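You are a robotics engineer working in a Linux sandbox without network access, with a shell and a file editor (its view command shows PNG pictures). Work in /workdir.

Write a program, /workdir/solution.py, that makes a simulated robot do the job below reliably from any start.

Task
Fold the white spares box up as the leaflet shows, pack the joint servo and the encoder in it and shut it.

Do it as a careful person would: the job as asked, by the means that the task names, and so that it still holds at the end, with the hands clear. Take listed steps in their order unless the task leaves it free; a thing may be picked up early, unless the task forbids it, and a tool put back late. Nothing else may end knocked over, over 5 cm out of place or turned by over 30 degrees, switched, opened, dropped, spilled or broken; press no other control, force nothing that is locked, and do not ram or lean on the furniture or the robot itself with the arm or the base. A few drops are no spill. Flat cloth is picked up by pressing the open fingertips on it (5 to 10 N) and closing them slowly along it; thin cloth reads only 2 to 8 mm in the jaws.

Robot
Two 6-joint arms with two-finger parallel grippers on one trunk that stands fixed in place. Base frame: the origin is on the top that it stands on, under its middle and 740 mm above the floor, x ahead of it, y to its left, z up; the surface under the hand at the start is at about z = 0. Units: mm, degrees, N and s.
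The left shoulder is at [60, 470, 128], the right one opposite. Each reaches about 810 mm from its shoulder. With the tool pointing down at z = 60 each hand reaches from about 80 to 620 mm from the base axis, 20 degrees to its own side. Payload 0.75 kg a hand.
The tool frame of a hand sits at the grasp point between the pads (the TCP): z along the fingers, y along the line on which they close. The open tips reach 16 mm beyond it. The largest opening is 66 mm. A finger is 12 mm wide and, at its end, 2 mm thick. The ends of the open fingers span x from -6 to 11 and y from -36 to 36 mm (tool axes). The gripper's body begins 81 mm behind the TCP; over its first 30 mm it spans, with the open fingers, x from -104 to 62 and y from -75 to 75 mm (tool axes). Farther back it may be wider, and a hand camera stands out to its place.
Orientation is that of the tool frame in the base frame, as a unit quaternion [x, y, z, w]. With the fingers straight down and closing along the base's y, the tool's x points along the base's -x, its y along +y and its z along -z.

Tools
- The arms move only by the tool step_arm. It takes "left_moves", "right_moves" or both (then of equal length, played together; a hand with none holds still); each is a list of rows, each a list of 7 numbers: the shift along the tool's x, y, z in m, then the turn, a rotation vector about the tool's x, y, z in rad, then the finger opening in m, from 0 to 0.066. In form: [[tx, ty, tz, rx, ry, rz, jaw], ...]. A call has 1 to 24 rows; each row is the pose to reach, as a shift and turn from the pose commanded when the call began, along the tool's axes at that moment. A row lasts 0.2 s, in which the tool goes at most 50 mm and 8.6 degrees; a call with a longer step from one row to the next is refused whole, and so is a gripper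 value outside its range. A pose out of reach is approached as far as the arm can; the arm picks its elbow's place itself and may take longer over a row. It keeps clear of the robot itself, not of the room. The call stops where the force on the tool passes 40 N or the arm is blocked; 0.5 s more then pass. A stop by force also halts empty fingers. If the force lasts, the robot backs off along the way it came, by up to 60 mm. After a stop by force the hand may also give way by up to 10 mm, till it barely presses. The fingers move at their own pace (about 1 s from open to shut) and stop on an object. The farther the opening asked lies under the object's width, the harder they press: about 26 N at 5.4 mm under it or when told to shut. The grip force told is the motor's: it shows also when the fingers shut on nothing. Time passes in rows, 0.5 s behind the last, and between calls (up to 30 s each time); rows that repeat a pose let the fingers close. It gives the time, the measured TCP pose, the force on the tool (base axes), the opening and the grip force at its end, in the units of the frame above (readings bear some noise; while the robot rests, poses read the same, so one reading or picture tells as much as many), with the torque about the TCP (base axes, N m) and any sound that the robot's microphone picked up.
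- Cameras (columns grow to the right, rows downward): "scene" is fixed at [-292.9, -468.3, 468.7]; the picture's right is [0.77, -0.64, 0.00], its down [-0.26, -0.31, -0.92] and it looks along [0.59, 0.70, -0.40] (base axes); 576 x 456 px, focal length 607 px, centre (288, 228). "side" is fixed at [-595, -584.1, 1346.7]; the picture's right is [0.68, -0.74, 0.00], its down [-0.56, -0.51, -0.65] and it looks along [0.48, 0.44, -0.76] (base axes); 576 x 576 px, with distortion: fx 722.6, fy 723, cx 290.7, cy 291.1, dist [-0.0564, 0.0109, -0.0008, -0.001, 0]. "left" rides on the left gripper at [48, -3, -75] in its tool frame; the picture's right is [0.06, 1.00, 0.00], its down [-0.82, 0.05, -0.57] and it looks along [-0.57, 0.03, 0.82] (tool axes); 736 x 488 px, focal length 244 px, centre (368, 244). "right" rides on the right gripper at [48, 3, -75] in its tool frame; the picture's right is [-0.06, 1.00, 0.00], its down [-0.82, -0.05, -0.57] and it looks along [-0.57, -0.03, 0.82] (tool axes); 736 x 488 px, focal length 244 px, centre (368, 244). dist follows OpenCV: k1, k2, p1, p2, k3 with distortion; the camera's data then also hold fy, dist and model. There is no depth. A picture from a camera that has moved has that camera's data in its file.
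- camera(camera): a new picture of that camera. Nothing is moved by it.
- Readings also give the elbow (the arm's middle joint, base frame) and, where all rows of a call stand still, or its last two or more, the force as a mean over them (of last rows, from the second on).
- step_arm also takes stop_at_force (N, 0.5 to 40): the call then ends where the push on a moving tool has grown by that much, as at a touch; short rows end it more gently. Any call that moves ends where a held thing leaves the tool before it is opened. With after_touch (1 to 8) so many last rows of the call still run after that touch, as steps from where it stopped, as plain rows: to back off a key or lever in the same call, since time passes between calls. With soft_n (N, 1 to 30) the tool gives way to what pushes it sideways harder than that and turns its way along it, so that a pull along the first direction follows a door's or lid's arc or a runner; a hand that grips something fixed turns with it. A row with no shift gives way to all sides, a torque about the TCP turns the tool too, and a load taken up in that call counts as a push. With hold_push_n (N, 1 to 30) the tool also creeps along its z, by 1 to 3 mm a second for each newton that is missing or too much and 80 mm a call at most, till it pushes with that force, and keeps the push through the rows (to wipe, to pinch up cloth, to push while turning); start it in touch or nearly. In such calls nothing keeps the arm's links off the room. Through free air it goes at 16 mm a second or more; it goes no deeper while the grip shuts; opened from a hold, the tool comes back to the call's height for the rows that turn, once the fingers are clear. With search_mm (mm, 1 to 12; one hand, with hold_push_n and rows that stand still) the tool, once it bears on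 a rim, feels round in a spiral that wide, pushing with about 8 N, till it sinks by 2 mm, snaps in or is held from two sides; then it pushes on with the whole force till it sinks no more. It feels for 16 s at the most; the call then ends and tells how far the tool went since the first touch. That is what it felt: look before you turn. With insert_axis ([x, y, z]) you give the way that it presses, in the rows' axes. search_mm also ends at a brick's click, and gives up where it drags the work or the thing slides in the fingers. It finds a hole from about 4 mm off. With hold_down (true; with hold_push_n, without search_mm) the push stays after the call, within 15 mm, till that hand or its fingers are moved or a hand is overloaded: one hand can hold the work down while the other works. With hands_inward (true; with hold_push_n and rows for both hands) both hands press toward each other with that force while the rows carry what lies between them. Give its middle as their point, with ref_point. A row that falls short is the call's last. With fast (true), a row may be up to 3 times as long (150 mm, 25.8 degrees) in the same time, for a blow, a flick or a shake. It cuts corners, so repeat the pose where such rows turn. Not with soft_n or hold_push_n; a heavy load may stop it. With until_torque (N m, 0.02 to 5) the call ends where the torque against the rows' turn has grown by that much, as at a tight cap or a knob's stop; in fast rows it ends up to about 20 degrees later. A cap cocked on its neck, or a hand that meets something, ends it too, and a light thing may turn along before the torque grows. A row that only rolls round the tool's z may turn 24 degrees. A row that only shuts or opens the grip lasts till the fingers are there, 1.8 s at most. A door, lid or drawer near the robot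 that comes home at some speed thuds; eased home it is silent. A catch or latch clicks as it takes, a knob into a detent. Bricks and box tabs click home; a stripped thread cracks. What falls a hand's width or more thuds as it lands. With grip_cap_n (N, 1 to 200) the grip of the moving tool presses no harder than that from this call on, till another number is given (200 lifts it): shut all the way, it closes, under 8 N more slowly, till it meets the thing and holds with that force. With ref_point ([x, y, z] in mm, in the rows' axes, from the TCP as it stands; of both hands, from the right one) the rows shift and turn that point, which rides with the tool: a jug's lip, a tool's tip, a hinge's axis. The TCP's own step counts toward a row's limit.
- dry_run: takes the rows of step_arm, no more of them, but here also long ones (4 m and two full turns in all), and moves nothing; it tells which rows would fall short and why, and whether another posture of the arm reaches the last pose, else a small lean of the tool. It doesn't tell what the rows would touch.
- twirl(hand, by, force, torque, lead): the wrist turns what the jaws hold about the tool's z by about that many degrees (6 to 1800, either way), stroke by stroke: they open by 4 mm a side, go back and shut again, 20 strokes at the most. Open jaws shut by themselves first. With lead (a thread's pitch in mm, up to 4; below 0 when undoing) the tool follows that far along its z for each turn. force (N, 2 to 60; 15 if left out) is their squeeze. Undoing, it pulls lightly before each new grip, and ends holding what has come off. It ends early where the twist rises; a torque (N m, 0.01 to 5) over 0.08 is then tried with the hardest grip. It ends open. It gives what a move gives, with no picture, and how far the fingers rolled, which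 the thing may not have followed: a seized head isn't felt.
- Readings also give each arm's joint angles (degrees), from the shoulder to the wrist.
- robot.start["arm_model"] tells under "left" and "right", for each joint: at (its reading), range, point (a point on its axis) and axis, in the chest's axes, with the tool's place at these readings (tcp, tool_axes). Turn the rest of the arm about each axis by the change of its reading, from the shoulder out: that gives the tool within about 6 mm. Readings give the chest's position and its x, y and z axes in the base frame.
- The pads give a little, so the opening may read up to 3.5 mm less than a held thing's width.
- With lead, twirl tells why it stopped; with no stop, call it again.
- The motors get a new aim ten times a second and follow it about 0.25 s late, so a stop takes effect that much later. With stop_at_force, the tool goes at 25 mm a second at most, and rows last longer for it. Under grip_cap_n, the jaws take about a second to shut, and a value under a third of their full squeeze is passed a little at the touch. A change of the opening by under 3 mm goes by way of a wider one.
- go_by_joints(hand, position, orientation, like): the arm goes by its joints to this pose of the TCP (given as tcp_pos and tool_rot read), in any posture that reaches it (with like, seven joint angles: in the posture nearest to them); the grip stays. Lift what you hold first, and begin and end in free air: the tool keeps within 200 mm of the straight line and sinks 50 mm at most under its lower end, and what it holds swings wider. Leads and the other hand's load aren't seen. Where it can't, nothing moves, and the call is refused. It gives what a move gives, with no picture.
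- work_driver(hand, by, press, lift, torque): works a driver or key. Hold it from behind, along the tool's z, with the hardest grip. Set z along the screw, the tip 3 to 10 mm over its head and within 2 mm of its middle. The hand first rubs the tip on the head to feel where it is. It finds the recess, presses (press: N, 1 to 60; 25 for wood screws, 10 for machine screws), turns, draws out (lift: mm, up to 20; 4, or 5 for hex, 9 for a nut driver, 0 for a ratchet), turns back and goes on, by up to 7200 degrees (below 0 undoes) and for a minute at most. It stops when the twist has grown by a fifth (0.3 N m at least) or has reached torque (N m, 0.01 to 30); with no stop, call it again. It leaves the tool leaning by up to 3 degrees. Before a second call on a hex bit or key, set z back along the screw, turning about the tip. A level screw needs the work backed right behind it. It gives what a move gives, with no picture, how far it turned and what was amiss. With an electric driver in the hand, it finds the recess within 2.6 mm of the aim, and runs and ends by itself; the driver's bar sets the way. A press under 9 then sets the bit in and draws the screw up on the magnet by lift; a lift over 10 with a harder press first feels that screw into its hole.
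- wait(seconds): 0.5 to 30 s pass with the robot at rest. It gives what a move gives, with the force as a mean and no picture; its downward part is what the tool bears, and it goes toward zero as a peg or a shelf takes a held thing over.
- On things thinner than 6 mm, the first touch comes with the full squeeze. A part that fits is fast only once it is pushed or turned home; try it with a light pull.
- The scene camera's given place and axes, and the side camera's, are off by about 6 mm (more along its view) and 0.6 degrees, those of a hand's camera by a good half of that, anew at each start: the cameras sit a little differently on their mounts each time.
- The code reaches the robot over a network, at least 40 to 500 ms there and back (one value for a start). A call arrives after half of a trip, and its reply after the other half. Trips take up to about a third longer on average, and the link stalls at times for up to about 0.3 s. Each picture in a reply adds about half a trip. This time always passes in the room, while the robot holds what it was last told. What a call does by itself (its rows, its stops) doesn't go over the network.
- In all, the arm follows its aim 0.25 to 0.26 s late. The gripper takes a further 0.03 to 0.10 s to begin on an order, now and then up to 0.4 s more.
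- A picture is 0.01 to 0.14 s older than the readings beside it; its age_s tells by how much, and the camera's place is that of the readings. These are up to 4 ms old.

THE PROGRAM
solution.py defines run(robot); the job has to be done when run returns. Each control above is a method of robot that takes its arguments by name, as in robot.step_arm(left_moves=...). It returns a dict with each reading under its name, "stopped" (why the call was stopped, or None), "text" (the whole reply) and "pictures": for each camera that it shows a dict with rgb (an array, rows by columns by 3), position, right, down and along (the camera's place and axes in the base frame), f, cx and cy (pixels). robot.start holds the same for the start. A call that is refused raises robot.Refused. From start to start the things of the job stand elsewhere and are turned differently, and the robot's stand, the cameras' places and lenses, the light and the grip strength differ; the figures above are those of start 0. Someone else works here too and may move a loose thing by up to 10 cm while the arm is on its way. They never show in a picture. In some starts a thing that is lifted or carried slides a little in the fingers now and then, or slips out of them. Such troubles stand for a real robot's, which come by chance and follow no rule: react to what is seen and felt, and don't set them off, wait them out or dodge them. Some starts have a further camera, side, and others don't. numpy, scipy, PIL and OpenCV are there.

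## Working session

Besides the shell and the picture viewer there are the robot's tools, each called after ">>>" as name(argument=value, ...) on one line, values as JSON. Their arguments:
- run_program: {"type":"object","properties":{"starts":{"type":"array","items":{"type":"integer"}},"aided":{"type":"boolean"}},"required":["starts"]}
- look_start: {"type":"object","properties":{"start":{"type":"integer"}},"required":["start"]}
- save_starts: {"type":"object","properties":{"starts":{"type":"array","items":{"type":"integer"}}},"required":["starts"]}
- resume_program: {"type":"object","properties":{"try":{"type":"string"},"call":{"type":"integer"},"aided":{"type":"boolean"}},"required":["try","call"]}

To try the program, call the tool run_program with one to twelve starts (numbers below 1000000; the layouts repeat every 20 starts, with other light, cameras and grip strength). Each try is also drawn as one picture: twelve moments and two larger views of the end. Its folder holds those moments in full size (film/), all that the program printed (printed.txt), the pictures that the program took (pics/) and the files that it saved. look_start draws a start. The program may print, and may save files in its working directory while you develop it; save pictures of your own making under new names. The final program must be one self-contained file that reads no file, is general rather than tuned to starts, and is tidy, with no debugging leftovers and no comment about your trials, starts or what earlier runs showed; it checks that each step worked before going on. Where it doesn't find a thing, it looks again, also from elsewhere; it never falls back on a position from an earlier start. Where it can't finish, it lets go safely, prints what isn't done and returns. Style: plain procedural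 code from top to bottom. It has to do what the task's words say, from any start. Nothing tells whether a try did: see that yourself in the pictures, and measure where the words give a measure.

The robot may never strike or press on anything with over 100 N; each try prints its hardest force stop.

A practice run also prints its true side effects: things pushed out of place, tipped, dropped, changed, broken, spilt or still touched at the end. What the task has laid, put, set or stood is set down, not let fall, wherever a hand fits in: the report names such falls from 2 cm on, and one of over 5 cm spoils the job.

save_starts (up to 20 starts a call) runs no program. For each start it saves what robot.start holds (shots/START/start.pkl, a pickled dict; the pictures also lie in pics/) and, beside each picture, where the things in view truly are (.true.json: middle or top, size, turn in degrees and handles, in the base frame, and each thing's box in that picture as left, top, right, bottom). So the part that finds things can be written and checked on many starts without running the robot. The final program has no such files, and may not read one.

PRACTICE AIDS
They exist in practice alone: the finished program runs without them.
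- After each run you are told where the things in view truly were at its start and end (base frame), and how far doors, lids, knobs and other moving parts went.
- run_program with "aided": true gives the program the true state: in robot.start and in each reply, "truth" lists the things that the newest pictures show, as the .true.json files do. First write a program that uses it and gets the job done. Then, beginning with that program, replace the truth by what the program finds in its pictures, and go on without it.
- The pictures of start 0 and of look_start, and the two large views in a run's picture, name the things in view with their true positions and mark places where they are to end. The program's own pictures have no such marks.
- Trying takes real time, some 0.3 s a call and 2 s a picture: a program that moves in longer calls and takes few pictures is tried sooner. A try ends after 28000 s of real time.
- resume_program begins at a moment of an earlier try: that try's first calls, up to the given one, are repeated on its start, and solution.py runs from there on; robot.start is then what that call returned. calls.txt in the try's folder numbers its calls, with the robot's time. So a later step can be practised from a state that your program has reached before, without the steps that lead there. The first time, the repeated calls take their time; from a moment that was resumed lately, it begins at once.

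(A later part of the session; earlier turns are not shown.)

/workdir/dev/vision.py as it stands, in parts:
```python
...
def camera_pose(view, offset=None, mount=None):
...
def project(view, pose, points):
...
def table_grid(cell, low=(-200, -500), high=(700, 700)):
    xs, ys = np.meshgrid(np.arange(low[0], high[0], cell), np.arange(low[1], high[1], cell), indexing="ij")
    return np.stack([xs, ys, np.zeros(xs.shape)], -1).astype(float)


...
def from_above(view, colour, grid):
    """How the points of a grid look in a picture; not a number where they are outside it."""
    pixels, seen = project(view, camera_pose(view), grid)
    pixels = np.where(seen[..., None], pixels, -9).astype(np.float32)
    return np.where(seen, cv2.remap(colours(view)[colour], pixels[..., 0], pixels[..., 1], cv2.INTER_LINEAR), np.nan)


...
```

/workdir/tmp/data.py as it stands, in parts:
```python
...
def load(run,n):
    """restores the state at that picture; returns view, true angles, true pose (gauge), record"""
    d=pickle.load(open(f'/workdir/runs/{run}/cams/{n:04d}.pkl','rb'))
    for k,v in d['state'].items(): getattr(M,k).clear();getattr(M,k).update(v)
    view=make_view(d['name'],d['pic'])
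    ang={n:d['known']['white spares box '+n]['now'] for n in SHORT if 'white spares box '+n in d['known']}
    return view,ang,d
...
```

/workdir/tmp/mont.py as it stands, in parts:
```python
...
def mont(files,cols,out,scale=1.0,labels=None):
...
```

```bash
cd /workdir && sed -n 300,572p dev/task.py
```

```text
            move(robot, hand, *within_reach(hand, [pose(a, 0) for a in [*np.linspace(rest, 141, 14)[1:], 146, 151, 155]]))
            robot.say('rolled', hand)  # dev
            pause(robot, 4 if end == "front" else 1)
            move(robot, hand, *[pose(a, 0) for a in (134, 113, 92)], pose(92, 24), pose(92, 24), pose(92, 24, 60, 100))
    move(robot, hand, at(0, 130 * sy, 120, posture(-90 * sy, 0, 15 * sy), 40, 200))
    move(robot, other(hand), *release)


def fold_front_wall(robot):
    hinge = np.array([0, -83.1, CARD / 2])

    def pad(y, z, lean, jaw, speed=30, push=(0, 0), wall=90):
        """The place of the inner fingertip, for the wall upright or, turned with it, at another angle."""
        Q = turn(X, 90 - wall)
        return at(*(hinge + Q @ ([35, y, z] - hinge)), Q @ posture(0, 0, -lean), jaw, speed, jaw / 2, (0, *push))

    release = hold_down(robot, "left", -17, 10, 30, 0, 0, (0, -5))
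    pose = crease_pose("right", np.array([-8, -83.1]), (0, -1), 30, -10)
    wall = angle("front wall")
    if wall < 20:
        move(robot, "right", pose(110, 90, speed=200))
        if angle("inner wall") < 10:
            lift_edge(robot, "right", np.array([-8, -135.6]), (0, -1), 50.3, 52)
        move(robot, "right", pose(110, 2), pose(100, 2, (-5, 0), 20))
        move(robot, "right", *[pose(out, z, (-3, 1)) for out, z in ((92, 20), (78, 42), (58, 60), (38, 72), (18, 78), (0, 80))])
        robot.say('curled', 'right')  # dev
        move(robot, "right", pose(18, 78), pose(70, 66), pose(90, 110, speed=100))
    rolling = [(-75, 64, 50, 16, (8, -6)), (-69, 59, 40, 22, (7, -8)), (-66.5, 52, 30, 22, (4, -9)), (-66, 43, 20, 22, (0, -7)),
               (-60, 27, 8, 27, (-1, -5)), (-58, 14, 0, 27, (-1, -4)), (-58, 7, 0, 27, (-1, -2))]
    if angle("wall top") < 30:
        move(robot, "right", pad(-175, 90, 30, 16, 120), pad(-165, 50, 50, 16, 100))
        move(robot, "right", *[pad(y, z, 50, 16, 40) for y, z in ((-122, 50), (-100, 60), (-85, 64))])
    else:
        wall = np.clip(wall, 45, 90)
        move(robot, "right", pad(-70, 125, 10, 40, 150, wall=wall), pad(-58, 75, 20, 40, 100, wall=wall), pad(-54, 55, 20, 40, wall=wall))
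        move(robot, "right", *[pad(-54 + 6 * s, 55 + 4 * s, 20 + 10 * s, 40, 40, wall=wall + s * (90 - wall)) for s in np.linspace(0, 1, 5)])
        robot.say('hooked', 'right')  # dev
        rolling = [(-66, 58, 30, 22, (4, -3))] + rolling[2:]
    for y, z, lean, jaw, push in rolling:
        move(robot, "right", pad(y, z, lean, jaw, 20, push))
        robot.say(f'roll {z}', 'right')  # dev
    state["clicked"] = False
    for z in (6.5, 5, 8, 5):
        move(robot, "right", pad(-58, z, 0, 27, 100), pad(-66, z, 0, 20, 20))
        move(robot, "right", *[pad(-79.6, z, 0, 0, push=(0, 2))] * 4, grip_cap_n=200)
        robot.say('pinched', 'right')  # dev
        closed = arms["right"]["width"] < 9.8
        move(robot, "right", *[pad(-62 + 4 * (not closed), z, 0, 27)] * 3)
        if closed:
            move(robot, "right", pad(-66, 62, 0, 27, 100), pad(-78, 62, 0, 0), pad(-78, 62, 0, 0), pad(-78, 53, 0, 0))
            for force in (10, 18, 24):
                move(robot, "right", pad(-78, 53, 0, 0, push=(0, -force)))
            robot.say('pressed', 'right')  # dev
            move(robot, "right", pad(-78, 53, 0, 0), pad(-78, 64, 0, 0), pad(-66, 64, 0, 27), pad(-66, 64, 0, 27))
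            if state["clicked"]:
                break
    state["latched"] = state["clicked"] or closed and state.get("pressed home")
    state["pressed home"] = closed
    move(robot, "right", pad(-60, 70, 0, 30, 100), pad(-100, 130, 0, 30, 100))
    move(robot, "left", *release)


def crease_back_wall(robot):
    """One hand pins the back wall while the other tips the tray up, so that this crease gives rather than the lid's."""
    hinge = np.array([0, 80.1, CARD / 2])

    def tipped(a, y, z=30, push=(0, 0), speed=50):
        Q = turn(X, -a)
        return at(*(hinge + Q @ ([0, y, z] - hinge)), posture(0, 0, -30), 0, speed, 0, Q @ [0, *push])

    release = hold_down(robot, "left", 0, 116, 35, pull=(0, -3))
    move(robot, "right", tipped(0, -110, 80, speed=150), tipped(0, -95, speed=100), tipped(0, -87, speed=25), tipped(0, -87, push=(7, 0)))
    move(robot, "right", *[tipped(a, -87, push=(7, 1)) for a in range(2, 45, 6)])
    robot.say('tipped', 'right')  # dev
    pause(robot, 2)
    move(robot, "right", *[tipped(a, -87, push=(4, 0)) for a in (36, 28, 20)], tipped(20, -105), tipped(20, -125, 70, speed=120))
    move(robot, "left", *release)


def raise_back_wall(robot):
    R = turn(X, -35) @ turn(Y, 25) @ DOWN

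    def ramp(a, out=0, speed=70):
        return at(*([10, 80.1 + out, 0] + np.r_[0, 241.4 * spoke(a)] + 22 * R[:, 2]), R, 40, speed, 20)

    release = hold_down(robot, "right", 0, -22, 22)
    rest = max(6, angle("back wall") + 0.8 * angle("lid") - 5)
    move(robot, "left", ramp(rest + 40, 40, 200), ramp(rest + 18, 45, 200), ramp(rest + 9, 32), ramp(rest, 26), ramp(rest, 0, 40))
    move(robot, "left", *[ramp(a) for a in np.linspace(rest, 100, 12)[1:]])
    robot.say('raised', 'left')  # dev
    pause(robot, 4)
    move(robot, "left", *[ramp(a, 0, 120) for a in (85, 70, 55, 42)], ramp(50, 60), ramp(68, 60, 150))
    move(robot, "right", *release)


def astride(name, angles, x, y, slant, flip, jaw, back=0, speed=80):
    """A waypoint for fingers astride a panel, at a point of the flat blank, coming from the lid's end with a slant."""
    R, t = panel_frames(angles)[name]
    along = -np.array([*spoke(90 - slant), 0])
    tool = np.c_[np.cross(flip * Z, along), flip * Z, along]
    return at(*(R @ ([x, y, CARD / 2] - back * along) + t), R @ tool, jaw, speed)


def bend_on_lid(robot, name, grip, raised, there, back, wait):
    """The left hand takes a wing or the flap, lifts the lid with it and rolls it over its crease and back."""
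    x, y, slant, flip = grip

    def pose(wall, fold, jaw, back=0, slant=slant):
        return astride(name, {"back wall": wall, "lid": angle("lid"), name: fold}, x, y, slant, flip, jaw, back)

    def catching(wall, back):
        return pose(wall, angle(name), 66, back, 0)[:1] + pose(raised, angle(name), 66, 0, slant / 5)[1:3] + (120, np.zeros(3))

    rest = angle("back wall")
    move(robot, "left", catching(rest + 15, 85), catching(rest, 50), catching(rest, 0), catching((rest + raised) / 2, 0), pose(raised, angle(name), 66))
    move(robot, "left", *[pose(raised, angle(name), 0)] * 5, grip_cap_n=200)
    robot.say('grip', 'left')  # dev
    if not 0.8 < arms["left"]["width"] < 4.5:
        raise Trouble(f"the {name} isn't between the fingers")
    folds = np.linspace(angle(name), there[-1][1], 12)[1:]
    move(robot, "left", *[pose(np.interp(fold, *np.transpose(there)[::-1]), fold, 0) for fold in folds])
    robot.say('rolled', 'left')  # dev
    pause(robot, wait)
    move(robot, "left", *[pose(*step, 0) for step in back], *[pose(*back[-1], 30)] * 2, pose(*back[-1], 30, 80))


def fold_wings(robot):
    release = hold_down(robot, "right", 0, -22, 22)
    for s, name in ((1, "right lid wing"), (-1, "left lid wing")):
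        if angle(name) < GOALS[name][0]:
            bend_on_lid(robot, name, (100 * s, 248, 23 * s, -s), 68, ((68, 25), (64, 100), (66, 162)), ((64, 140), (60, 118), (56, 95)), 4)
    move(robot, "right", *release)


def fold_flap(robot):
    release = hold_down(robot, "right", 0, -22, 22)
    bend_on_lid(robot, "lid flap", (0, 297, 15, -1), 60, ((60, 0), (52, 25), (42, 55), (36, 85)), ((38, 65), (40, 45)), 0.5)
    move(robot, "right", *release)


def shut_lid(robot):
    def front(y, z, lean=48, speed=60, push=(0, 0, 0)):
        return at(0, y, z, posture(0, 0, -lean), 0, speed, 0, push)

    def behind(wall, lid, along, lean, side=20, off=3.5, speed=70):
        R, t = panel_frames({"back wall": wall, "lid": lid})["lid"]
        return at(*(R @ [0, 128.8 + along, CARD / 2 - off] + t), turn(X, -lean) @ turn(Y, side) @ DOWN, 62, speed, -31)

    def corner(gape, push=(0, 0, 0), y=80.6, z=42, speed=40):
        return at(0, y, z, posture(0, 0, gape + 8), 58, speed, 29, push)

    def on_flap(gape, fold, push=0, off=2.5, along=24):
        R, t = panel_frames({"back wall": 90, "lid": 90 - gape, "lid flap": fold})["lid flap"]
        return at(*(R @ [0, 281.7 + along, CARD / 2 - off] + t), posture(0, 0, -48), 0, 30, 0, (0, push, 0))

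    wall = angle("back wall")
    move(robot, "right", front(-125, 100, 40, 200), front(-105, 34, speed=100), front(-87, 32, speed=40))
    move(robot, "left", behind(wall + 25, 0, 245, 30, speed=200), behind(wall + 13, 0, 245, 35, speed=150),
         behind(wall - 4, 0, 205, 40, off=25, speed=150), behind(wall + 3, 0, 135, 45, off=28))
    move(robot, "left", behind(60, 0, 130, 45), behind(80, 0, 105, 45, 10), behind(90, 8, 75, 42, 0), behind(90, 25, 62, 38, 0),
         behind(90, 42, 55, 34, 0, 2), behind(90, 52, 55, 31, 0, 2))
    robot.say('upright', 'left', 'right')  # dev
    move(robot, "left", corner(35, y=86, z=48), corner(22))
    robot.say('lowered', 'left', 'right')  # dev
    move(robot, "right", front(-125, 40), front(-125, 120, speed=100), on_flap(22, 40, off=12)[:3] + (100, np.zeros(3)))
    for fold, force in ((52, 1), (65, 2), (80, 3), (95, 4), (102, 4)):
        glide(robot, right=[on_flap(22, fold, force)], left=[corner(22, (0, -force / 2, 0))])
    robot.say('flap in', 'left', 'right')  # dev
    for gape, fold, along in ((17, 102, 24), (12, 100, 24), (9, 97, 16)):
        glide(robot, right=[on_flap(gape, fold, 4, along=along)], left=[corner(gape, (0, -1.5, -2))])
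    robot.say('entered', 'left', 'right')  # dev
    glide(robot, right=[front(-90, 70)], left=[corner(9, (0, 0, -2))])
    move(robot, "right", front(-80, 95, 35), front(-55, 85, 25), front(-55, 62, 25, 30))
    glide(robot, right=[front(-55, 54, 25, 20)], left=[corner(3)])
    robot.say('down', 'left', 'right')  # dev
    pause(robot, 5)
    move(robot, "left", corner(3, y=90, z=50), corner(10, y=100, z=130, speed=100))
    move(robot, "right", front(-55, 62, 25, 20), front(-80, 140, 25, 100))


# ---------------------------------------------------------------- the job

GOALS = {"right side": (87, 104), "left side": (87, 104), "right back ear": (74, 110), "left back ear": (74, 110),
         "right front ear": (85, 110), "left front ear": (85, 110), "right lid wing": (84, 115), "left lid wing": (84, 115)}


def between(goals):
    return all(low <= angle(name) <= high for name, (low, high) in goals.items())


def goals_of(word):
    return {name: goal for name, goal in GOALS.items() if word in name}


def look_at_all(robot, *outcomes):
    views = look(robot, *outcomes)
    seen = [part for name in PARTS for part in spot_part(views, name)[:1]]
    items.update({part["name"]: part for part in seen})
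    state["in sight"] = [part["name"] for part in seen]


def side_up(side):
    return {f"{side} side": 93, f"{side} front ear": -37, f"{side} back ear": -37}


def both(name, degrees):
    return {f"{side} {name}": degrees for side in HANDS}


# Each step: its words, its moves, how the folds may stand afterward, and the test that it is done.
STEPS = [
    ("fold the right side up", fold_side, ["right side"], [side_up("right")], lambda: between(goals_of("right side"))),
    ("fold the left side up", fold_side, ["left side"], [side_up("left")], lambda: between(goals_of("left side"))),
    ("fold the back ears in", fold_ears, ["back"], [both("back ear", 85) | both("side", 91)], lambda: between(goals_of("back ear"))),
    ("fold the front ears in", fold_ears, ["front"], [both("front ear", 90)], lambda: between(goals_of("front ear"))),
    ("roll the front wall over", fold_front_wall, [],
     [TRAY] + [dict(zip(TRAY, folds)) for folds in ((37, 11, 44), (50, 54, 45), (25, 30, 35))],
     lambda: state.get("latched") and angle("front wall") > 80),
    ("crease the back wall", crease_back_wall, [], [{"back wall": 15}], lambda: angle("back wall") > 7),
    ("raise the back wall", raise_back_wall, [], [{"floor": 0, "back wall": 40, "lid": 5}], lambda: angle("back wall") > 30),
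    ("fold the wings in", fold_wings, [], [both("lid wing", 88) | {"lid flap": -3}], lambda: between(goals_of("wing"))),
    ("fold the flap in", fold_flap, [], [{"lid flap": 43, "back wall": 37}], lambda: angle("lid flap") > 30),
    ("pack the servo", pack, ["servo"], [], lambda: is_packed("servo")),
    ("pack the encoder", pack, ["encoder"], [], lambda: is_packed("encoder")),
    ("shut the lid", shut_lid, [], [{"floor": 0, "back wall": 87.5, "lid": 92.5, "lid flap": 87}, {"back wall": 55, "lid": 50, "lid flap": 55}],
     lambda: between({"back wall": (82, 98), "lid": (84, 100), "lid flap": (78, 105)})),
]


def work_through(robot, first=0, last=99):
    for words, action, arguments, outcomes, done in STEPS[first:last]:
        for attempt in range(4):
            if done():
                break
            if attempt == 3:
                raise Trouble(f"could not {words}")
            bring_to_work_place(robot, 14)
            robot.check(words)  # dev
            try:
                action(robot, *arguments)
            except Trouble as trouble:
                print(f"while trying to {words}:", trouble)
                robot.say(f'TROUBLE {trouble}', *HANDS)  # dev
                back_off(robot)
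            look_at_all(robot, *outcomes)
        state["left to do"].remove(words)


def set_out(robot):
    anchor(robot)
    locate_blank(robot)
    calibrate_on_blank(robot)
    make_room(robot)
    look(robot)
    bring_to_work_place(robot, 7)
    calibrate_on_blank(robot)
    look_at_all(robot)


def run(robot):
    set_up_arms(robot.start)
    items.clear()
    box["angles"] = {}
    state.clear()
    state.update({"groups": [], "left to do": [step[0] for step in STEPS]})
    try:
        set_out(robot)
        work_through(robot)
    except Trouble as trouble:
        back_off(robot)
        print(f"gave up: {trouble}. Not done: {', '.join(state['left to do'])}.")
    else:
        print("The box is folded, packed and shut.")
```

```bash
cd /workdir && cat runs/061_start9/log.txt | cut -c1-260 | grep -v "^\[[0-9]*\] \(roll\|lifted\|holds\)" | head -120
```

```text
blank 0.85 [245. -55.   0.] 6.0
calibrated lllllrrrrr 0.29 [248.  -54.5   0.3] 5.0
gauge [-1.  -1.2  0.3] 0.2
[32] spotted servo [  88.6 -167.3] 281 err[1.1 0.3] 0
[32] spotted encoder [  84. -295.] 28 err[1.4 0. ] -10
clear y 40.0
[35] spotted servo [  88.6 -167.5] 282 err[1.1 0.1] 1
[40] set down r[-199.6 -129.2    5.8] err[ 0.2 -0.5 -0.2] F[ 1. -2.  3.] w39.2 | servo[  66 -199   10  -90    0]
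[48] spotted servo [  62.5 -201. ] 270 err[ 2.1 -0.3] -0
[48] spotted encoder [  84. -295.] 30 err[1.4 0. ] -8
[54] look 0.99 1s [247.7 -54.2   4.9] err[-0.5  0.2  0.1]  | 
spots {'left': array([  0, 250]), 'right': array([   0, -170])}
[56] dragged l[ -1.4 250.5   3. ] err[-1.4  0.5 -1. ] F[ 0. -5.  3.] w0.0 r[   0.5 -170.8    3.1] err[ 0.5 -0.8 -0.9] F[ 2. -2.  5.] w0.0 | box[216  32   1   0]
[63] look 0.99 2s [213.7  32.5   0.9] err[-0.4  0.3  0. ]  | 
spots {'left': array([  0, 250]), 'right': array([   0, -170])}
[65] dragged l[ -2.1 250.8   2.9] err[-2.1  0.8 -1.1] F[-1. -4.  4.] w0.0 r[  -1.  -171.8    3.1] err[-1.  -1.8 -0.9] F[ 3. -5.  7.] w0.0 | box[209  38   0   0]
[72] look 0.99 1s [207.6  38.4   0.2] err[-0.1  0.1  0.1]  | 
calibrated lllllrrrrr 0.31 [207.4  37.9   0.1] 0.2
gauge [-1.6 -1.8  0.1] 0.2
[101] look 0.99 1s [207.2  38.2   0.2] err[-0.1  0.5 -0. ]  | 
== fold the right side up: call 101, t 188, real 306
[113] raised l[84.8  0.2 29.8] err[-5.8  0.2 -1.2] F[ 8. -5.  2.] w30.8 | RS=57
[116] pushed l[30.1  3.6 25.2] err[4.6 2.4 6.6] F[10.  2. 14.] w32.0 r[-27.3   1.8   6.3] err[-1.3  1.8  2.3] F[-7.  1. 18.] w0.1 | RS=151 RBE=-42 RFE=-42
[125] look 0.95 2s [207.6  39.6   1. ] err[-0.6  0.6  0.1]  | RS=94
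== fold the left side up: call 125, t 248, real 419
[137] raised l[-89.4  56.5  30.1] err[ 1.2  1.5 -0.9] F[-6. -1.  0.] w31.1 | LS=54 RFE=-41
[140] pushed l[-30.2  58.5  21.5] err[-4.7  2.3  3. ] F[-12.   9.  21.] w31.8 r[24.2 53.5  6. ] err[-1.8 -1.5  2. ] F[ 7. -1. 20.] w0.2 | LBE=-58 LS=157 LFE=-64
[149] look 0.93 2s [205.6  39.6   1.3] err[-0.4  0.5 -0. ]  | LFE=-36 LBE=-32
== fold the back ears in: call 149, t 307, real 525
[172] look 0.93 3s [205.   38.8   1.3] err[-0.7  0.5  0. ]  | LBE=85
== fold the front ears in: call 172, t 373, real 654
[195] look 0.93 1s [204.4  38.3   1.2] err[-0.6  0.5 -0.2]  | LFE=90
== roll the front wall over: call 195, t 446, real 778
[205] curled r[ -7.6 -64.   88.3] err[0.4 4.3 5.7] F[-1. -5. -1.] w30.2 | IW=46 WT=11 FW=70
[217] pinched r[ 35.1 -77.3   9.4] err[0.1 2.3 2.9] F[-0.  2.  1.] w14.2 | IW=100 WT=72
   hitch stopped in row 5 (right hand): the held thing left the tool; the commanded pose is now the measured one
[221] pinched r[ 37.4 -80.2  10.8] err[ 2.4 -0.6  5.8] F[-1. -2. -3.] w8.2 | FW=90 IW=110 WT=70
   [226] heard click, click
[226] pressed r[ 36.9 -81.2  51.9] err[ 1.9 -3.2 -1.1] F[ 4.  5. 18.] w0.0 | WT=80 IW=99
[238] look 0.91 2s [205.1  37.8   1.6] err[-0.6  1.5  0.3] WT80+8 IW98-6 | 
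== crease the back wall: call 238, t 534, real 935
[242] tipped r[  0.1 -19.5 137.3] err[ 0.1  0.8 -0.8] F[ 1. -3.  1.] w0.1 | box[208  59   2  44] BW=44 LBE=86
[251] look 0.91 1s [206.3  36.5   1.9] err[-0.4  1.8 -0.2] WT81+7 IW98-6 | box[208  35   2   0] LBE=84 BW=16
== raise the back wall: call 251, t 569, real 994
[256] raised l[  1.5  11.8 231.3] err[ 0.8  1.4 -1.6] F[-1.  2. -2.] w40.4 | BW=90 LBE=90 RBE=90 LID=17
[265] look 0.89 1s [206.1  35.5   2. ] err[-0.6  1.8  0. ] WT81+7 IW98-6 | LID=4 RBE=86 BW=41 LBE=86
== fold the wings in: call 265, t 613, real 1070
[269] grip l[ 99.  140.8 159. ] err[-1.   1.8  0.3] F[ 0. -0.  0.] w2.3 | box[208  33   2   0] LBE=88 RBE=88 BW=63
[276] grip l[-99.6 139.4 159.7] err[0.4 0.6 0.9] F[1. 1. 0.] w2.0 | FL=-5
[287] look 0.90 1s [205.9  33.    2.3] err[-0.5  2.   0.2] WT81+7 IW98-6 | box[208  31   2   0] FL=-5 RW=87 LID=4 LW=88 RBE=86 BW=40 LBE=86
== fold the flap in: call 287, t 684, real 1214
[291] grip l[  0.4 186.  190.6] err[ 0.4  0.3 -0.3] F[-2.  1.  0.] w1.7 | LID=6 LBE=87 BW=56
[301] look 0.88 10s [205.8  32.    2.3] err[-0.6  1.9 -0.1] WT81+7 IW98-6 | FL=43 LID=4 BW=36
== pack the servo: call 301, t 722, real 1293
[305] spotted servo [  61.5 -201. ] 270 err[1.2 0.3] -0
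[311] set down r[31.2 -0.1  9. ] err[ 0.2 -0.1  0. ] F[2. 5. 3.] w39.2 | servo[244  34  13 -87   0]
[318] look 0.88 1s [205.6  31.9   2.3] err[-0.7  1.9 -0.1] WT81+7 IW98-6 | 
== pack the encoder: call 318, t 769, real 1361
[322] spotted encoder [  82.2 -295.1] 30 err[-0.2  0.5] -8
[324] spotted encoder [  82.5 -295. ] 36 err[0.1 0.6] -2
   hitch stopped in row 18 (right hand): the held thing left the tool; the commanded pose is now the measured one
[329] TROUBLE the encoder isn't in the fingers l[ 56.2 255.5 251.6] err[ 1.4 -0.5  1.7] F[ 2. -4.  2.] w66.1 r[ -28.4 -131.5   42.5] err[3.6 8.5 6.5] F[-1. -5. -2.] w0.0 | 
[340] look 0.88 1s [205.7  32.    2.3] err[-0.6  2.  -0.1] WT81+7 IW98-6 | 
== pack the encoder: call 340, t 813, real 1426
[344] spotted encoder [ 104.  -256.5] 94 err[-0.4  0.2] -6
[346] spotted encoder [ 104.2 -256.1] 100 err[-0.2  0.6] -0
[352] set down r[-32.7  -0.3  12.6] err[-0.7 -0.3  3.6] F[-1.  2.  5.] w38.7 | coder[172  31  13  89   0]
[359] look 0.87 5s [205.9  32.1   2.4] err[-0.5  2.  -0. ] WT81+7 IW98-6 | 
== shut the lid: call 359, t 852, real 1497
[362] upright l[ 2.1 62.7 72.3] err[ 2.1 -1.9  2.7] F[ 1. -1.  1.] w62.4 r[ -0.2 -86.2  32.2] err[-0.2  0.8  0.2] F[ 1.  1. -0.] w0.0 | LID=49 BW=90 RBE=90 LBE=90
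[363] lowered l[ 0.  55.7 57.6] err[0.  0.2 1.1] F[-1.  2.  1.] w58.7 r[ -0.2 -86.2  32.2] err[-0.2  0.8  0.2] F[ 1. -0. -0.] w0.0 | LID=67
[369] flap in l[ 0.5 55.3 58.1] err[ 0.5 -0.2  1.6] F[-1.  5. -1.] w59.2 r[ -0.4 -67.7  86.5] err[-0.4  0.6  2.2] F[-2. -7.  0.] w0.0 | FL=101 BW=89 LID=68
[372] entered l[ 0.7 51.7 53.9] err[ 0.7 -1.2  3.4] F[1. 3. 5.] w57.8 r[ -0.7 -73.5  57.6] err[-0.7  0.5 -0.7] F[ 1. -2.  0.] w0.0 | BW=90 LID=78
[375] down l[ 0.9 51.6 47.9] err[ 0.9 -0.5  0.4] F[ 2. -4.  1.] w58.3 r[ -0.3 -54.4  55.3] err[-0.3  0.6  1.3] F[2. 4. 0.] w0.0 | box[208  29   2   0] FL=88 BW=87 LID=92
[384] look 0.89 47s [204.5  30.8   2.3] err[-2.3  1.7  0.3] WT81+7 IW98-6 BW87+3 | 
== end: call 384, t 916, real 1679
```

```bash
cd /workdir && cat runs/061_start7/log.txt | cut -c1-260 | grep  "look\|spotted\|==\|TROUBLE\|hitch\|clear\|calib\|gauge\|down\|spots" | head -150
```

```text
calibrated lllllrrrrr 0.31 [ 90.4 158.7   0.4] -2.7
gauge [-0.1  3.2  0.4] 1.0
[32] spotted servo [249.8 -89.6] 274 err[1.3 0.7] 0
[32] spotted encoder [401.8 -28.8] 114 err[-0.5  0.5] 5
clear y 49.0
[35] spotted servo [249.8 -89.4] 274 err[1.4 0.8] 0
[40] set down r[  47.2 -378.7    5.1] err[-0.  -1.8 -0.9] F[-0. -2.  2.] w39.0 | servo[ 118 -225   10  -91    0]
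[48] spotted servo [ 122.  -221.5] 270 err[ 2.2 -0.3] -0
[48] spotted encoder [402.5 -28.5] 112 err[0.2 0.7] 3
[54] look 0.98 1s [ 90.6 158.8  -2.7] err[ 0.4 -0.1 -0.2]  | 
spots {'left': array([25, 90]), 'right': array([  50, -170])}
[60] look 0.97 1s [ 90.4 158.7  -2.7] err[ 0.2 -0.2 -0.2] IW0+4 | 
spots {'left': array([25, 90]), 'right': array([  50, -170])}
[66] look 0.98 3s [ 90.5 158.7  -2.7] err[ 0.3 -0.1 -0.2]  | 
spots {'left': array([25, 90]), 'right': array([  50, -170])}
[72] look 0.98 1s [ 90.4 158.8  -2.7] err[ 0.3 -0.1 -0.2]  | 
spots {'left': array([25, 90]), 'right': array([  50, -170])}
[78] look 0.98 1s [ 90.6 158.7  -2.7] err[ 0.5 -0.2 -0.1] IW0+6 | 
spots {'left': array([25, 90]), 'right': array([  50, -170])}
[84] look 0.95 1s [ 90.5 158.8  -2.7] err[ 0.3 -0.1 -0.2] IW0+10 | 
calibrated lllllrrrrr 0.32 [ 90.7 158.7   0.2] -2.6
gauge [0.3 3.3 0.2] 1.1
[113] look 0.94 2s [ 90.7 158.7  -2.7] err[ 0.1 -0.2 -0.2] IW0+11 | 
spots {'left': array([25, 90]), 'right': array([  50, -170])}
[119] look 0.98 3s [ 90.7 158.9  -2.6] err[ 0.2 -0.1 -0.1] IW0+3 | 
spots {'left': array([25, 90]), 'right': array([  50, -170])}
[125] look 0.98 1s [ 90.7 158.6  -2.7] err[ 0.2 -0.3 -0.2] IW0+4 | 
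spots {'left': array([25, 90]), 'right': array([  50, -170])}
[131] look 0.97 1s [ 90.6 158.6  -2.6] err[ 0.1 -0.3 -0.1] IW0+6 | 
spots {'left': array([25, 90]), 'right': array([  50, -170])}
[137] look 0.96 2s [ 90.7 158.9  -2.6] err[ 0.1 -0.1 -0.2] IW0+8 | 
spots {'left': array([25, 90]), 'right': array([  50, -170])}
[143] look 0.95 1s [ 90.6 158.7  -2.6] err[ 0.1 -0.3 -0.1] IW0+10 | 
== fold the right side up: call 143, t 281, real 464
[167] look 0.86 8s [ 90.7 157.4  -1.6] err[ 0.2 -0.1  0.2] LFE0+3 IW-0+9 | RBE=-40 RFE=-40 RS=94
spots {'left': array([ 0, 90]), 'right': array([  0, -50])}
[176] look 0.96 2s [196.7  59.9   3.2] err[-0.3 -0.1 -0.1]  | 
spots {'left': array([  0, 210]), 'right': array([   0, -130])}
[185] look 0.96 2s [201.9  48.8   1.6] err[-0.1  0.2 -0.2]  | 
== fold the left side up: call 185, t 386, real 649
[209] look 0.95 2s [200.1  47.7   1.7] err[-0.2  0.1 -0.1]  | LFE=-36 LBE=-31
== fold the back ears in: call 209, t 443, real 740
[232] look 0.93 1s [200.4  47.5   1.5] err[-0.5  0.1  0. ]  | LBE=85
== fold the front ears in: call 232, t 508, real 846
[255] look 0.93 2s [200.3  47.4   1.5] err[-0.1  0.5 -0. ]  | LFE=90
== roll the front wall over: call 255, t 577, real 963
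[291] look 0.90 4s [199.9  47.2   1.9] err[-0.4  0.7 -0.3] WT95-8 IW84+8 | 
== crease the back wall: call 291, t 653, real 1105
[304] look 0.91 1s [200.3  46.    2.1] err[-0.5  0.9 -0.1] LBE84+3 WT94-6 IW85+7 BW15+5 LID-0-5 | box[198  38   1   0] RBE=84 BW=15
== raise the back wall: call 304, t 691, real 1163
[318] look 0.86 6s [200.5  46.2   2.3] err[-0.3  1.4  0.1] WT94-6 IW85+7 BW40+4 LID4-4 | LID=4 RBE=86 BW=40 LBE=86
== fold the wings in: call 318, t 734, real 1242
[340] look 0.88 5s [201.2  45.3   1.8] err[-0.3  1.4 -0. ] WT94-6 IW85+7 BW40+5 LID4-4 | FL=-6 RW=89 LID=4 LW=89 RBE=86 BW=40 LBE=86
== fold the flap in: call 340, t 812, real 1386
[354] look 0.87 9s [201.3  44.9   1.8] err[-0.2  1.1  0. ] WT94-6 IW85+7 BW35+5 LID4-3 | FL=43 RBE=85 BW=35
== pack the servo: call 354, t 851, real 1462
[358] spotted servo [ 122.5 -221.5] 270 err[ 1.9 -0.3] -0
[364] set down r[30.6 -0.8  8.7] err[-0.4 -0.8 -0.3] F[1. 0. 2.] w39.1 | servo[236  40  13 -89   0]
[371] look 0.87 2s [201.4  45.1   1.8] err[-0.1  1.3 -0. ] WT94-6 IW85+7 BW35+4 | 
== pack the encoder: call 371, t 895, real 1527
[375] spotted encoder [403.5 -28.5] 102 err[0.7 0.4] -7
[375] TROUBLE the right hand can't reach [403. -29.  76.] l[ 56.1 242.2 249.7] err[-0.1 -1.1 -0.1] F[-0.  1. -2.] w66.1 r[199.7 -80.9  78. ] err[ 1.  -0.9  2. ] F[ 2.  0. -0.] w65.9 | 
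[384] look 0.87 2s [201.1  45.3   1.8] err[-0.4  1.4  0. ] WT94-6 IW85+7 BW35+5 LID4-3 | 
== pack the encoder: call 384, t 922, real 1567
[388] spotted encoder [406. -23.] 118 err[3.2 5.9] 9
[390] spotted encoder [403.  -28.5] -96 err[0.2 0.4] 155
[392] spotted encoder [402.6 -28.3] -106 err[-0.2  0.6] 145
[399] set down r[-32.2  -1.6   8.6] err[-0.2 -1.6 -0.4] F[2. 7. 4.] w39.2 | coder[169  40  13 -54   0]
[406] look 0.86 2s [201.3  45.    1.8] err[-0.2  1.2 -0. ] WT94-6 IW85+7 BW35+4 | 
== shut the lid: call 406, t 974, real 1659
[422] down l[ 0.5 52.6 48.5] err[0.5 0.5 1. ] F[-2.  3. -1.] w58.3 r[ -0.3 -54.5  54.5] err[-0.3  0.5  0.5] F[1. 0. 0.] w0.2 | box[200  37   1   0] FL=88 BW=87 LID=92
[431] look 0.87 18s [200.2  44.8   1.8] err[-2.3  1.3 -0. ] WT94-6 IW85+7 LID92-5 RW88+17 LW88+12 FL88+42 | 
== shut the lid: call 431, t 1032, real 1783
[447] down l[ 0.6 53.  48. ] err[0.6 0.9 0.5] F[-1.  2. -2.] w57.7 r[ -0.7 -55.5  54.2] err[-0.7 -0.5  0.2] F[ 1.  0. -0.] w0.0 | 
[456] look 0.84 7s [200.2  43.5   1.8] err[-2.5  1.4  0. ] WT94-6 IW85+7 LID92+8 RW88-18 LW88-18 FL88-20 | 
== shut the lid: call 456, t 1107, real 1868
[472] down l[-0.4 53.6 48.4] err[-0.4  1.5  0.9] F[-1.  4. -2.] w57.9 r[ -1.8 -54.2  53.2] err[-1.8  0.8 -0.8] F[1. 0. 0.] w0.1 | 
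[481] look 0.85 12s [200.2  42.3   1.6] err[-2.9  1.2 -0.2] WT94-6 IW86+6 LID92+7 RW88-18 LW88-17 FL88-19 | 
== end: call 481, t 1170, real 1949
```

```bash
cd /workdir && cat runs/061_start2/log.txt | cut -c1-260; ls runs/061_start2 runs/061_start2/cams; cat runs/061_start14/log.txt; cat runs/061_start14/calls.txt | cut -c1-400
```

```text
blank 0.70 [140. 225.   0.] 9.0
calibrated lllllrrrrr 0.32 [139.1 224.2   0.6] 8.8
gauge [ 4.1 -1.5  0.6] 0.1
[32] spotted servo [106.8  -7.6] 72 err[-0.3  0.4] -1
[32] spotted encoder [271.5 -45.5] 98 err[0.1 0. ] 11
clear y 91.0
[35] spotted encoder [272.5 -45.5] 88 err[1.1 0. ] 1
[37] holds r[  91.5 -288.6    5.3] err[ 1.  -1.6 -0.7] F[-3. -4.  1.] w39.3 | box[135 224   9   0] servo[98 -5 10 73  0] coder[264 -47  10  87   0]
[38] holds r[  92.  -287.4   34.2] err[ 1.4 -0.5 -1.8] F[ 3.  4. -0.] w39.3 | coder[264 -46  40  87   0]
[39] holds r[ -82.7 -417.6   34.7] err[ 1.1 -1.3 -1.3] F[ 1.  0. -4.] w39.3 | coder[ 111 -201   40   89    0]
[40] set down r[ -83.3 -417.3    4.7] err[ 0.5 -1.  -1.3] F[1. 1. 2.] w39.3 | coder[ 111 -201   10   89    0]
[48] spotted servo [106.9  -7.4] 73 err[-0.2  0.6] 0
[48] spotted encoder [ 119.6 -201.6] 88 err[1.1 1. ] -1
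[51] spotted servo [107.7  -7. ] 73 err[0.6 1. ] -0
[53] holds r[ -64.4 -225.1    4.7] err[ 0.3 -0.6 -1.3] F[0. 1. 0.] w38.9 | 
[54] holds r[ -64.  -224.8   34.1] err[ 0.6 -0.3 -1.9] F[ 2.  4. -0.] w38.9 | servo[98 -6 40 72  0]
[55] holds r[-133.1 -347.1   34.5] err[ 0.8  0.7 -1.5] F[ 1.  6. -0.] w38.9 | servo[  48 -139   40   89    0]
[56] set down r[-133.4 -349.1    4.6] err[ 0.5 -1.3 -1.4] F[0. 1. 0.] w38.9 | servo[  48 -141   10   89    0]
[64] spotted encoder [ 120. -202.] 88 err[1.5 0.6] -1
== end: call 74, t 128, real 210
runs/061_start2:
calls.txt
cams
film
film.png
log.txt
marks.pkl
pics
printed.txt
solution.py

runs/061_start2/cams:
0005.pkl
0007.pkl
0009.pkl
0011.pkl
0013.pkl
0016.pkl
0018.pkl
0020.pkl
0022.pkl
0024.pkl
0028.pkl
0030.pkl
0032.pkl
0035.pkl
0044.pkl
0046.pkl
0048.pkl
0051.pkl
0060.pkl
0062.pkl
0064.pkl
0066.pkl
0068.pkl
0070.pkl
0072.pkl
0074.pkl
blank 0.80 [205. -20.   0.] 36.0
== end: call 3, t 6, real 7
1 1.0 s go_by_joints
2 2.2 s go_by_joints
3 5.6 s step_arm
```

```bash
cd /workdir && cat tmp/data.py | head -60; cat tmp/mont.py; cat > tmp/show.py <<'E'
import sys,pickle,numpy as np,cv2,glob
run=sys.argv[1];ns=[int(a) for a in sys.argv[2:]]
ims=[]
for n in ns:
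    d=pickle.load(open(glob.glob(f'/workdir/runs/{run}*/cams/{n:04d}.pkl')[0],'rb'))
    im=np.ascontiguousarray(np.asarray(d['pic']['rgb'])[...,::-1]);im=cv2.resize(im,(736,488));cv2.putText(im,f"{n} {d['name']}",(8,24),0,0.8,(0,0,255),2);ims.append(im)
c=2 if len(ims)<=4 else 3
while len(ims)%c: ims.append(ims[0]*0)
out=np.vstack([np.hstack(ims[i:i+c]) for i in range(0,len(ims),c)])
if c==3: out=cv2.resize(out,None,fx=0.75,fy=0.75,interpolation=cv2.INTER_AREA)
cv2.imwrite('/workdir/tmp/show.png',out)
E
python tmp/show.py 061_start2 60 62 66 68 70 74
```

```text
import sys,pickle,glob,numpy as np,cv2
sys.path.insert(0,'/workdir/dev');sys.path.insert(0,'/workdir/tmp')
import task as M
from task import *
from harness import SHORT,Rec
from mont import mont
np.set_printoptions(precision=1,suppress=True,linewidth=200)
def load(run,n):
    """restores the state at that picture; returns view, true angles, true pose (gauge), record"""
    d=pickle.load(open(f'/workdir/runs/{run}/cams/{n:04d}.pkl','rb'))
    for k,v in d['state'].items(): getattr(M,k).clear();getattr(M,k).update(v)
    view=make_view(d['name'],d['pic'])
    ang={n:d['known']['white spares box '+n]['now'] for n in SHORT if 'white spares box '+n in d['known']}
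    return view,ang,d
def true_pose(d):
    r=Rec.__new__(Rec);r.M=M;r.truth=d['truth']
    if not any(t['name']=='white spares box' for t in r.truth): r.truth=list(d['known'].values())
    p,yaw=Rec.true_pose(r)
    if 'gauge' in state:
        R,t=state['gauge'];return R@p+t,yaw+np.degrees(np.arctan2(R[1,0],R[0,0]))
    return p,yaw
def looks(run):
    fs=sorted(int(f[-8:-4]) for f in glob.glob(f'/workdir/runs/{run}/cams/*.pkl'))
    return [n for n in fs if n+1 in fs]
def overlay(view,ang,place,yaw,scale=2,colour=(0,0,255)):
    im=cv2.resize(view['rgb'][...,::-1].copy(),None,fx=scale,fy=scale,interpolation=cv2.INTER_CUBIC)
    pose=seen_from_box(camera_pose(view),place,yaw)
    for n,(R,t) in panel_frames(ang).items():
        o=np.array(PANELS[n][3],float)
        for z in (0,3):
            px,seen=project(view,pose,np.c_[o,np.full(len(o),z)]@R.T+t)
            cv2.polylines(im,[np.round(((px+0.5)*scale-0.5)*16).astype(np.int32)],True,colour if z else (255,0,0),1,cv2.LINE_AA,4)
    return im
import sys,cv2,numpy as np
def mont(files,cols,out,scale=1.0,labels=None):
    ims=[cv2.imread(f) if isinstance(f,str) else f for f in files]
    ims=[cv2.resize(i,None,fx=scale,fy=scale,interpolation=cv2.INTER_AREA if scale<1 else cv2.INTER_CUBIC) for i in ims]
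    h=max(i.shape[0] for i in ims);w=max(i.shape[1] for i in ims)
    rows=(len(ims)+cols-1)//cols
    M=np.zeros((rows*h,cols*w,3),np.uint8)
    for k,i in enumerate(ims):
        r,c=divmod(k,cols)
        M[r*h:r*h+i.shape[0],c*w:c*w+i.shape[1]]=i
        t=labels[k] if labels else (files[k].split('/')[-1] if isinstance(files[k],str) else str(k))
        cv2.putText(M,str(t),(c*w+3,r*h+14),0,0.5,(0,0,255),1)
    cv2.imwrite(out,M)
if __name__=='__main__':
    mont(sys.argv[4:],int(sys.argv[2]),sys.argv[1],float(sys.argv[3]))
```

View /workdir/tmp/show.png

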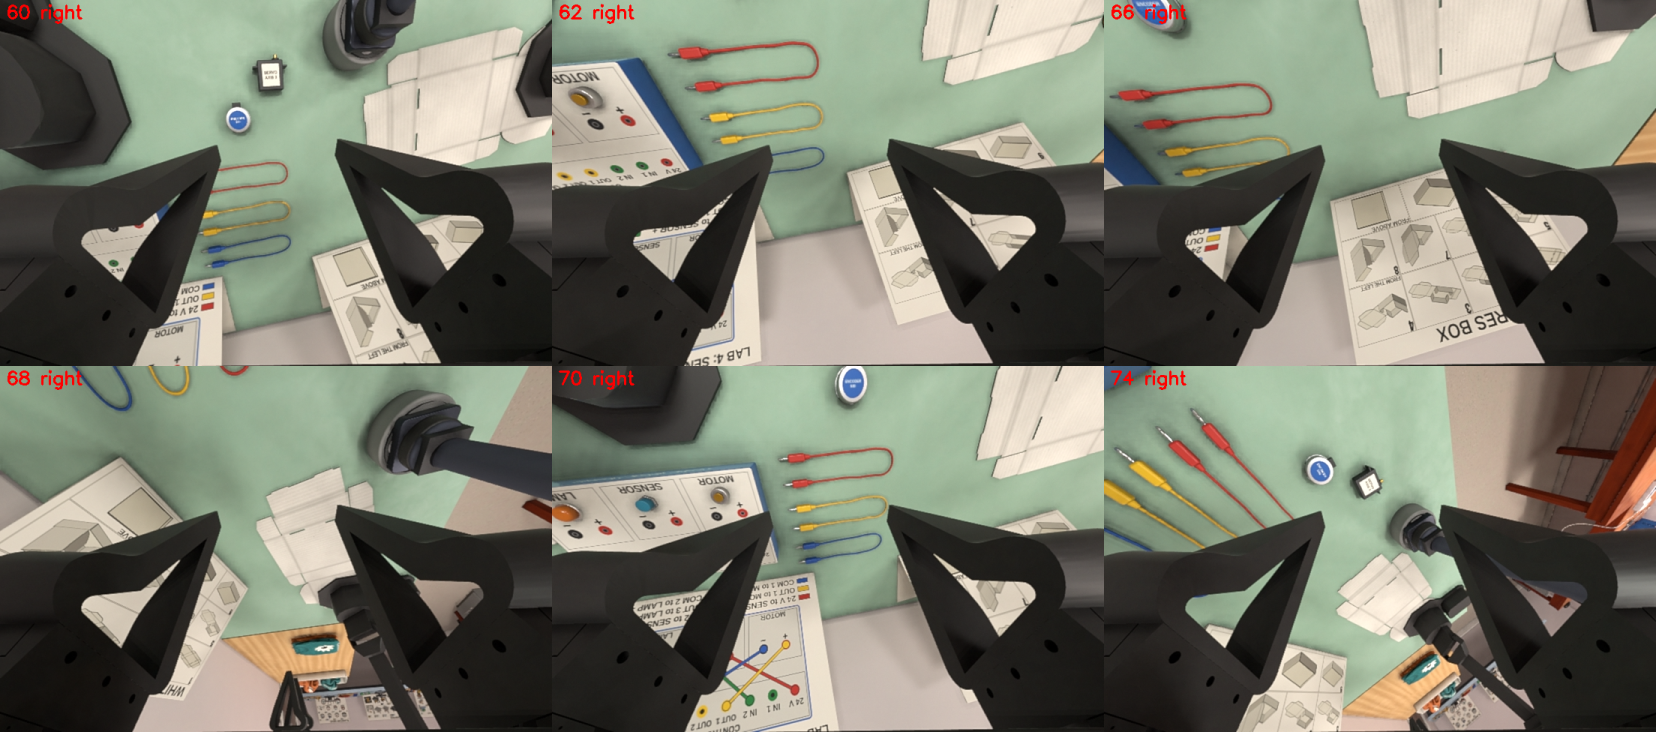

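```bash
cd /workdir && cat > tmp/d1.py <<'E'
from data import *
ims=[]
for n in (48,60,74):
    v,a,d=load('061_start2',n)
    c=np.array([56,-141,21.]) if n>50 else np.array([107,-7,21.])
    grid=table_grid(0.25,c[:2]-40,c[:2]+40)+21.6*Z
    px,seen=project(v,camera_pose(v),grid);px=px.astype(np.float32)
    rgb=cv2.remap(v['rgb'],px[...,0],px[...,1],cv2.INTER_LINEAR)[...,::-1]
    w=np.nan_to_num(from_above(v,'white',grid));dk=np.nan_to_num(from_above(v,'dark',grid))
    ims+=[np.ascontiguousarray(rgb),(np.dstack([w,w,w])*255).astype(np.uint8),(np.dstack([dk]*3)*255).astype(np.uint8)]
    g=table_grid(1,c[:2]-40,c[:2]+40)+21.6*Z
    found=from_above(v,'white',g)>0.5;rim=np.nan_to_num(from_above(v,'dark',g))
    count,labels,stats,_=cv2.connectedComponentsWithStats(found.astype(np.uint8))
    for k in range(1,count):
        hull=cv2.convexHull(np.argwhere(labels==k).astype(np.float32));centre,sides,angle=cv2.minAreaRect(hull)
        if stats[k,4]<100: continue
        ring=np.concatenate([np.linspace(a,b,int(np.linalg.norm(b-a))+1) for a,b in zip(hull[:,0],np.roll(hull[:,0],1,0))])-centre
        ring=centre+ring*(1+3/np.linalg.norm(ring,axis=1))[:,None]
        print(n,stats[k],sides,cv2.contourArea(hull),map_coordinates(rim,ring.T,order=1).mean())
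mont(ims,3,'/workdir/tmp/show.png',1.0)
E
cd tmp && python d1.py
```

```text
60 [  23   25   32   34 1003] (31.0, 33.0) 987.5 0.6032373
74 [  23   23   32   36 1032] (31.0, 35.0) 1037.0 0.47618347
```

View /workdir/tmp/show.png

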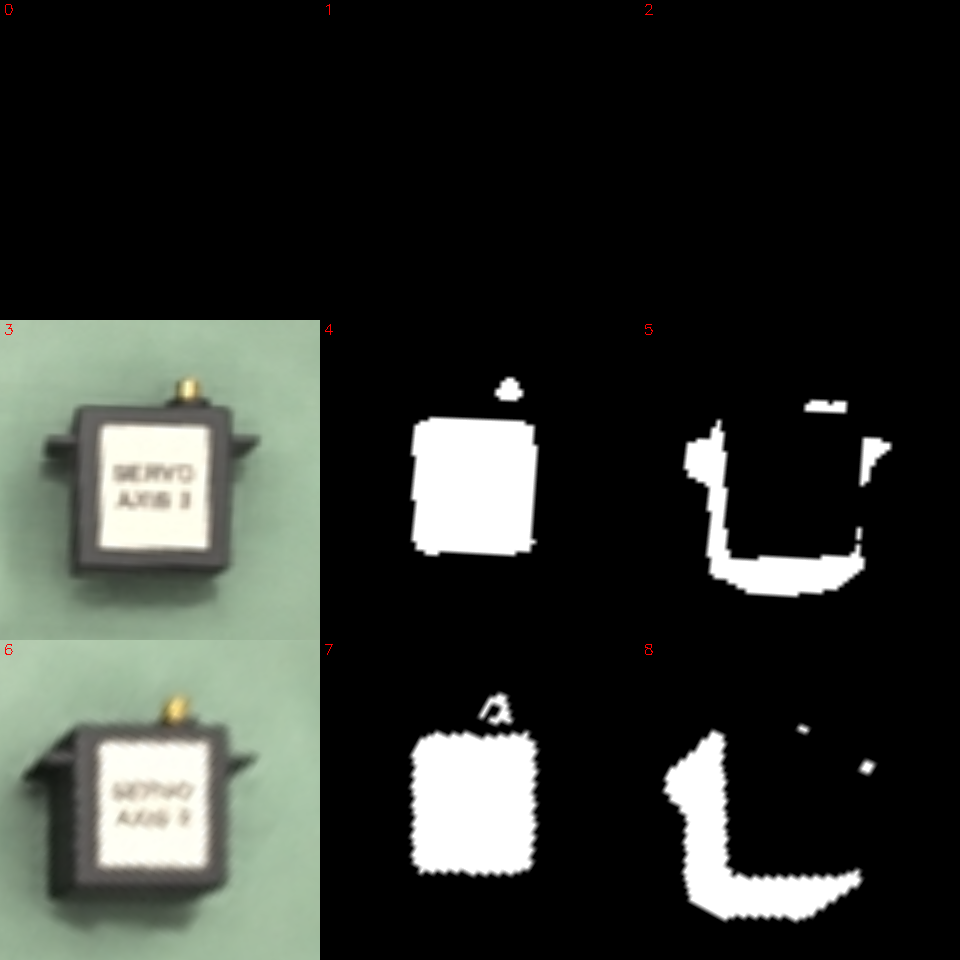

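```bash
cd /workdir && ls runs/061_start7/cams | tail -22 | tr '\n' ' '; python tmp/show.py 061_start7 427 428 430 431; cat tmp/t3.py | head -50; cat tmp/t4.py | head -40
```

```text
0390.pkl 0392.pkl 0402.pkl 0403.pkl 0405.pkl 0406.guess 0406.pkl 0427.pkl 0428.pkl 0430.pkl 0431.guess 0431.pkl 0452.pkl 0453.pkl 0455.pkl 0456.guess 0456.pkl 0477.pkl 0478.pkl 0480.pkl 0481.guess 0481.pkl import sys,time;sys.path.insert(0,'/workdir/tmp')
from data import *
TN={'servo':'joint servo','encoder':'encoder'}
def true_item(d,name):
    t=next((t for t in d['truth'] if t['name']==TN[name]),None)
    if t is None: return None
    R,sh=state.get('gauge',(np.eye(3),np.zeros(3)));yaw=t['yaw']+np.degrees(np.arctan2(R[1,0],R[0,0]))
    return R@t['centre']+sh*[1,1,0]+turn(Z,yaw)@[0,-5 if name=='servo' else -3,0],yaw,t['foot_top_z'],t['tilt']
def singles(run):
    fs=sorted(int(f[-8:-4]) for f in glob.glob(f'/workdir/runs/{run}/cams/*.pkl'))
    return [n for n in fs if n+1 not in fs and n-1 not in fs and n>25]
if __name__=='__main__':
    ims=[];lab=[]
    for run in ('059_start2','059_start4','059_start6','059_start9','059_start19'):
        for n in singles(run):
            v,a,d=load(run,n)
            if v['name']!='right': continue
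            pose=camera_pose(v)
            for name in TN:
                t=true_item(d,name)
                if t and np.linalg.norm(t[0]-pose[0])<235:
                    g=table_grid(0.5,(-45,-45),(45,45))@turn(Z,t[1]).T+t[0]*[1,1,0]+(box['p'][2]+t[2][1])*Z
                    px=project(v,pose,g)[0].astype(np.float32)
                    im=cv2.remap(v['rgb'][...,::-1].copy(),px[...,0],px[...,1],cv2.INTER_CUBIC);cv2.circle(im,(90,90),1,(0,0,255),-1)
                    ims.append(im);lab.append(f'{run[9:]}/{n} {t[3]}')
    mont(ims[:40],8,'tmp/m.png',1.0,lab)
import sys,time;sys.path.insert(0,'/workdir/tmp')
from t3 import *
import vision
pat=vision.TUMBLED if sys.argv[1]=='T' else LABEL_UP
for run in sys.argv[2:]:
    fs=sorted(int(f[-8:-4]) for f in glob.glob(f'/workdir/runs/{run}/cams/*.pkl'))
    o=[];miss=[];false=[]
    for n in [n for n in fs if n>25]:
        v,a,d=load(run,n)
        if v['name']!='right' or (n not in singles(run) and n<250): continue
        for name in TN:
            t=true_item(d,name);ok=False
            for it in spot_part([v],name,pat):
                e=np.linalg.norm((it['p']-t[0])[:2]) if t else 99
                if e<14: ok=True;o.append(f"{name[0]}{e:.0f}/{(it['yaw']-t[1]+180)%360-180:.0f}")
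                else: false.append(f"{n}{name[0]}{it['p'][:2].astype(int)}")
            if t and not ok:
                px,seen=project(v,camera_pose(v),t[0])
                if seen and 25<px[1]<170: miss.append(f'{n}{name[0]}{px.astype(int)}')
    print(run,' '.join(o));print('  false',*false[:8],'\n  miss',*miss[:8],flush=True)
```

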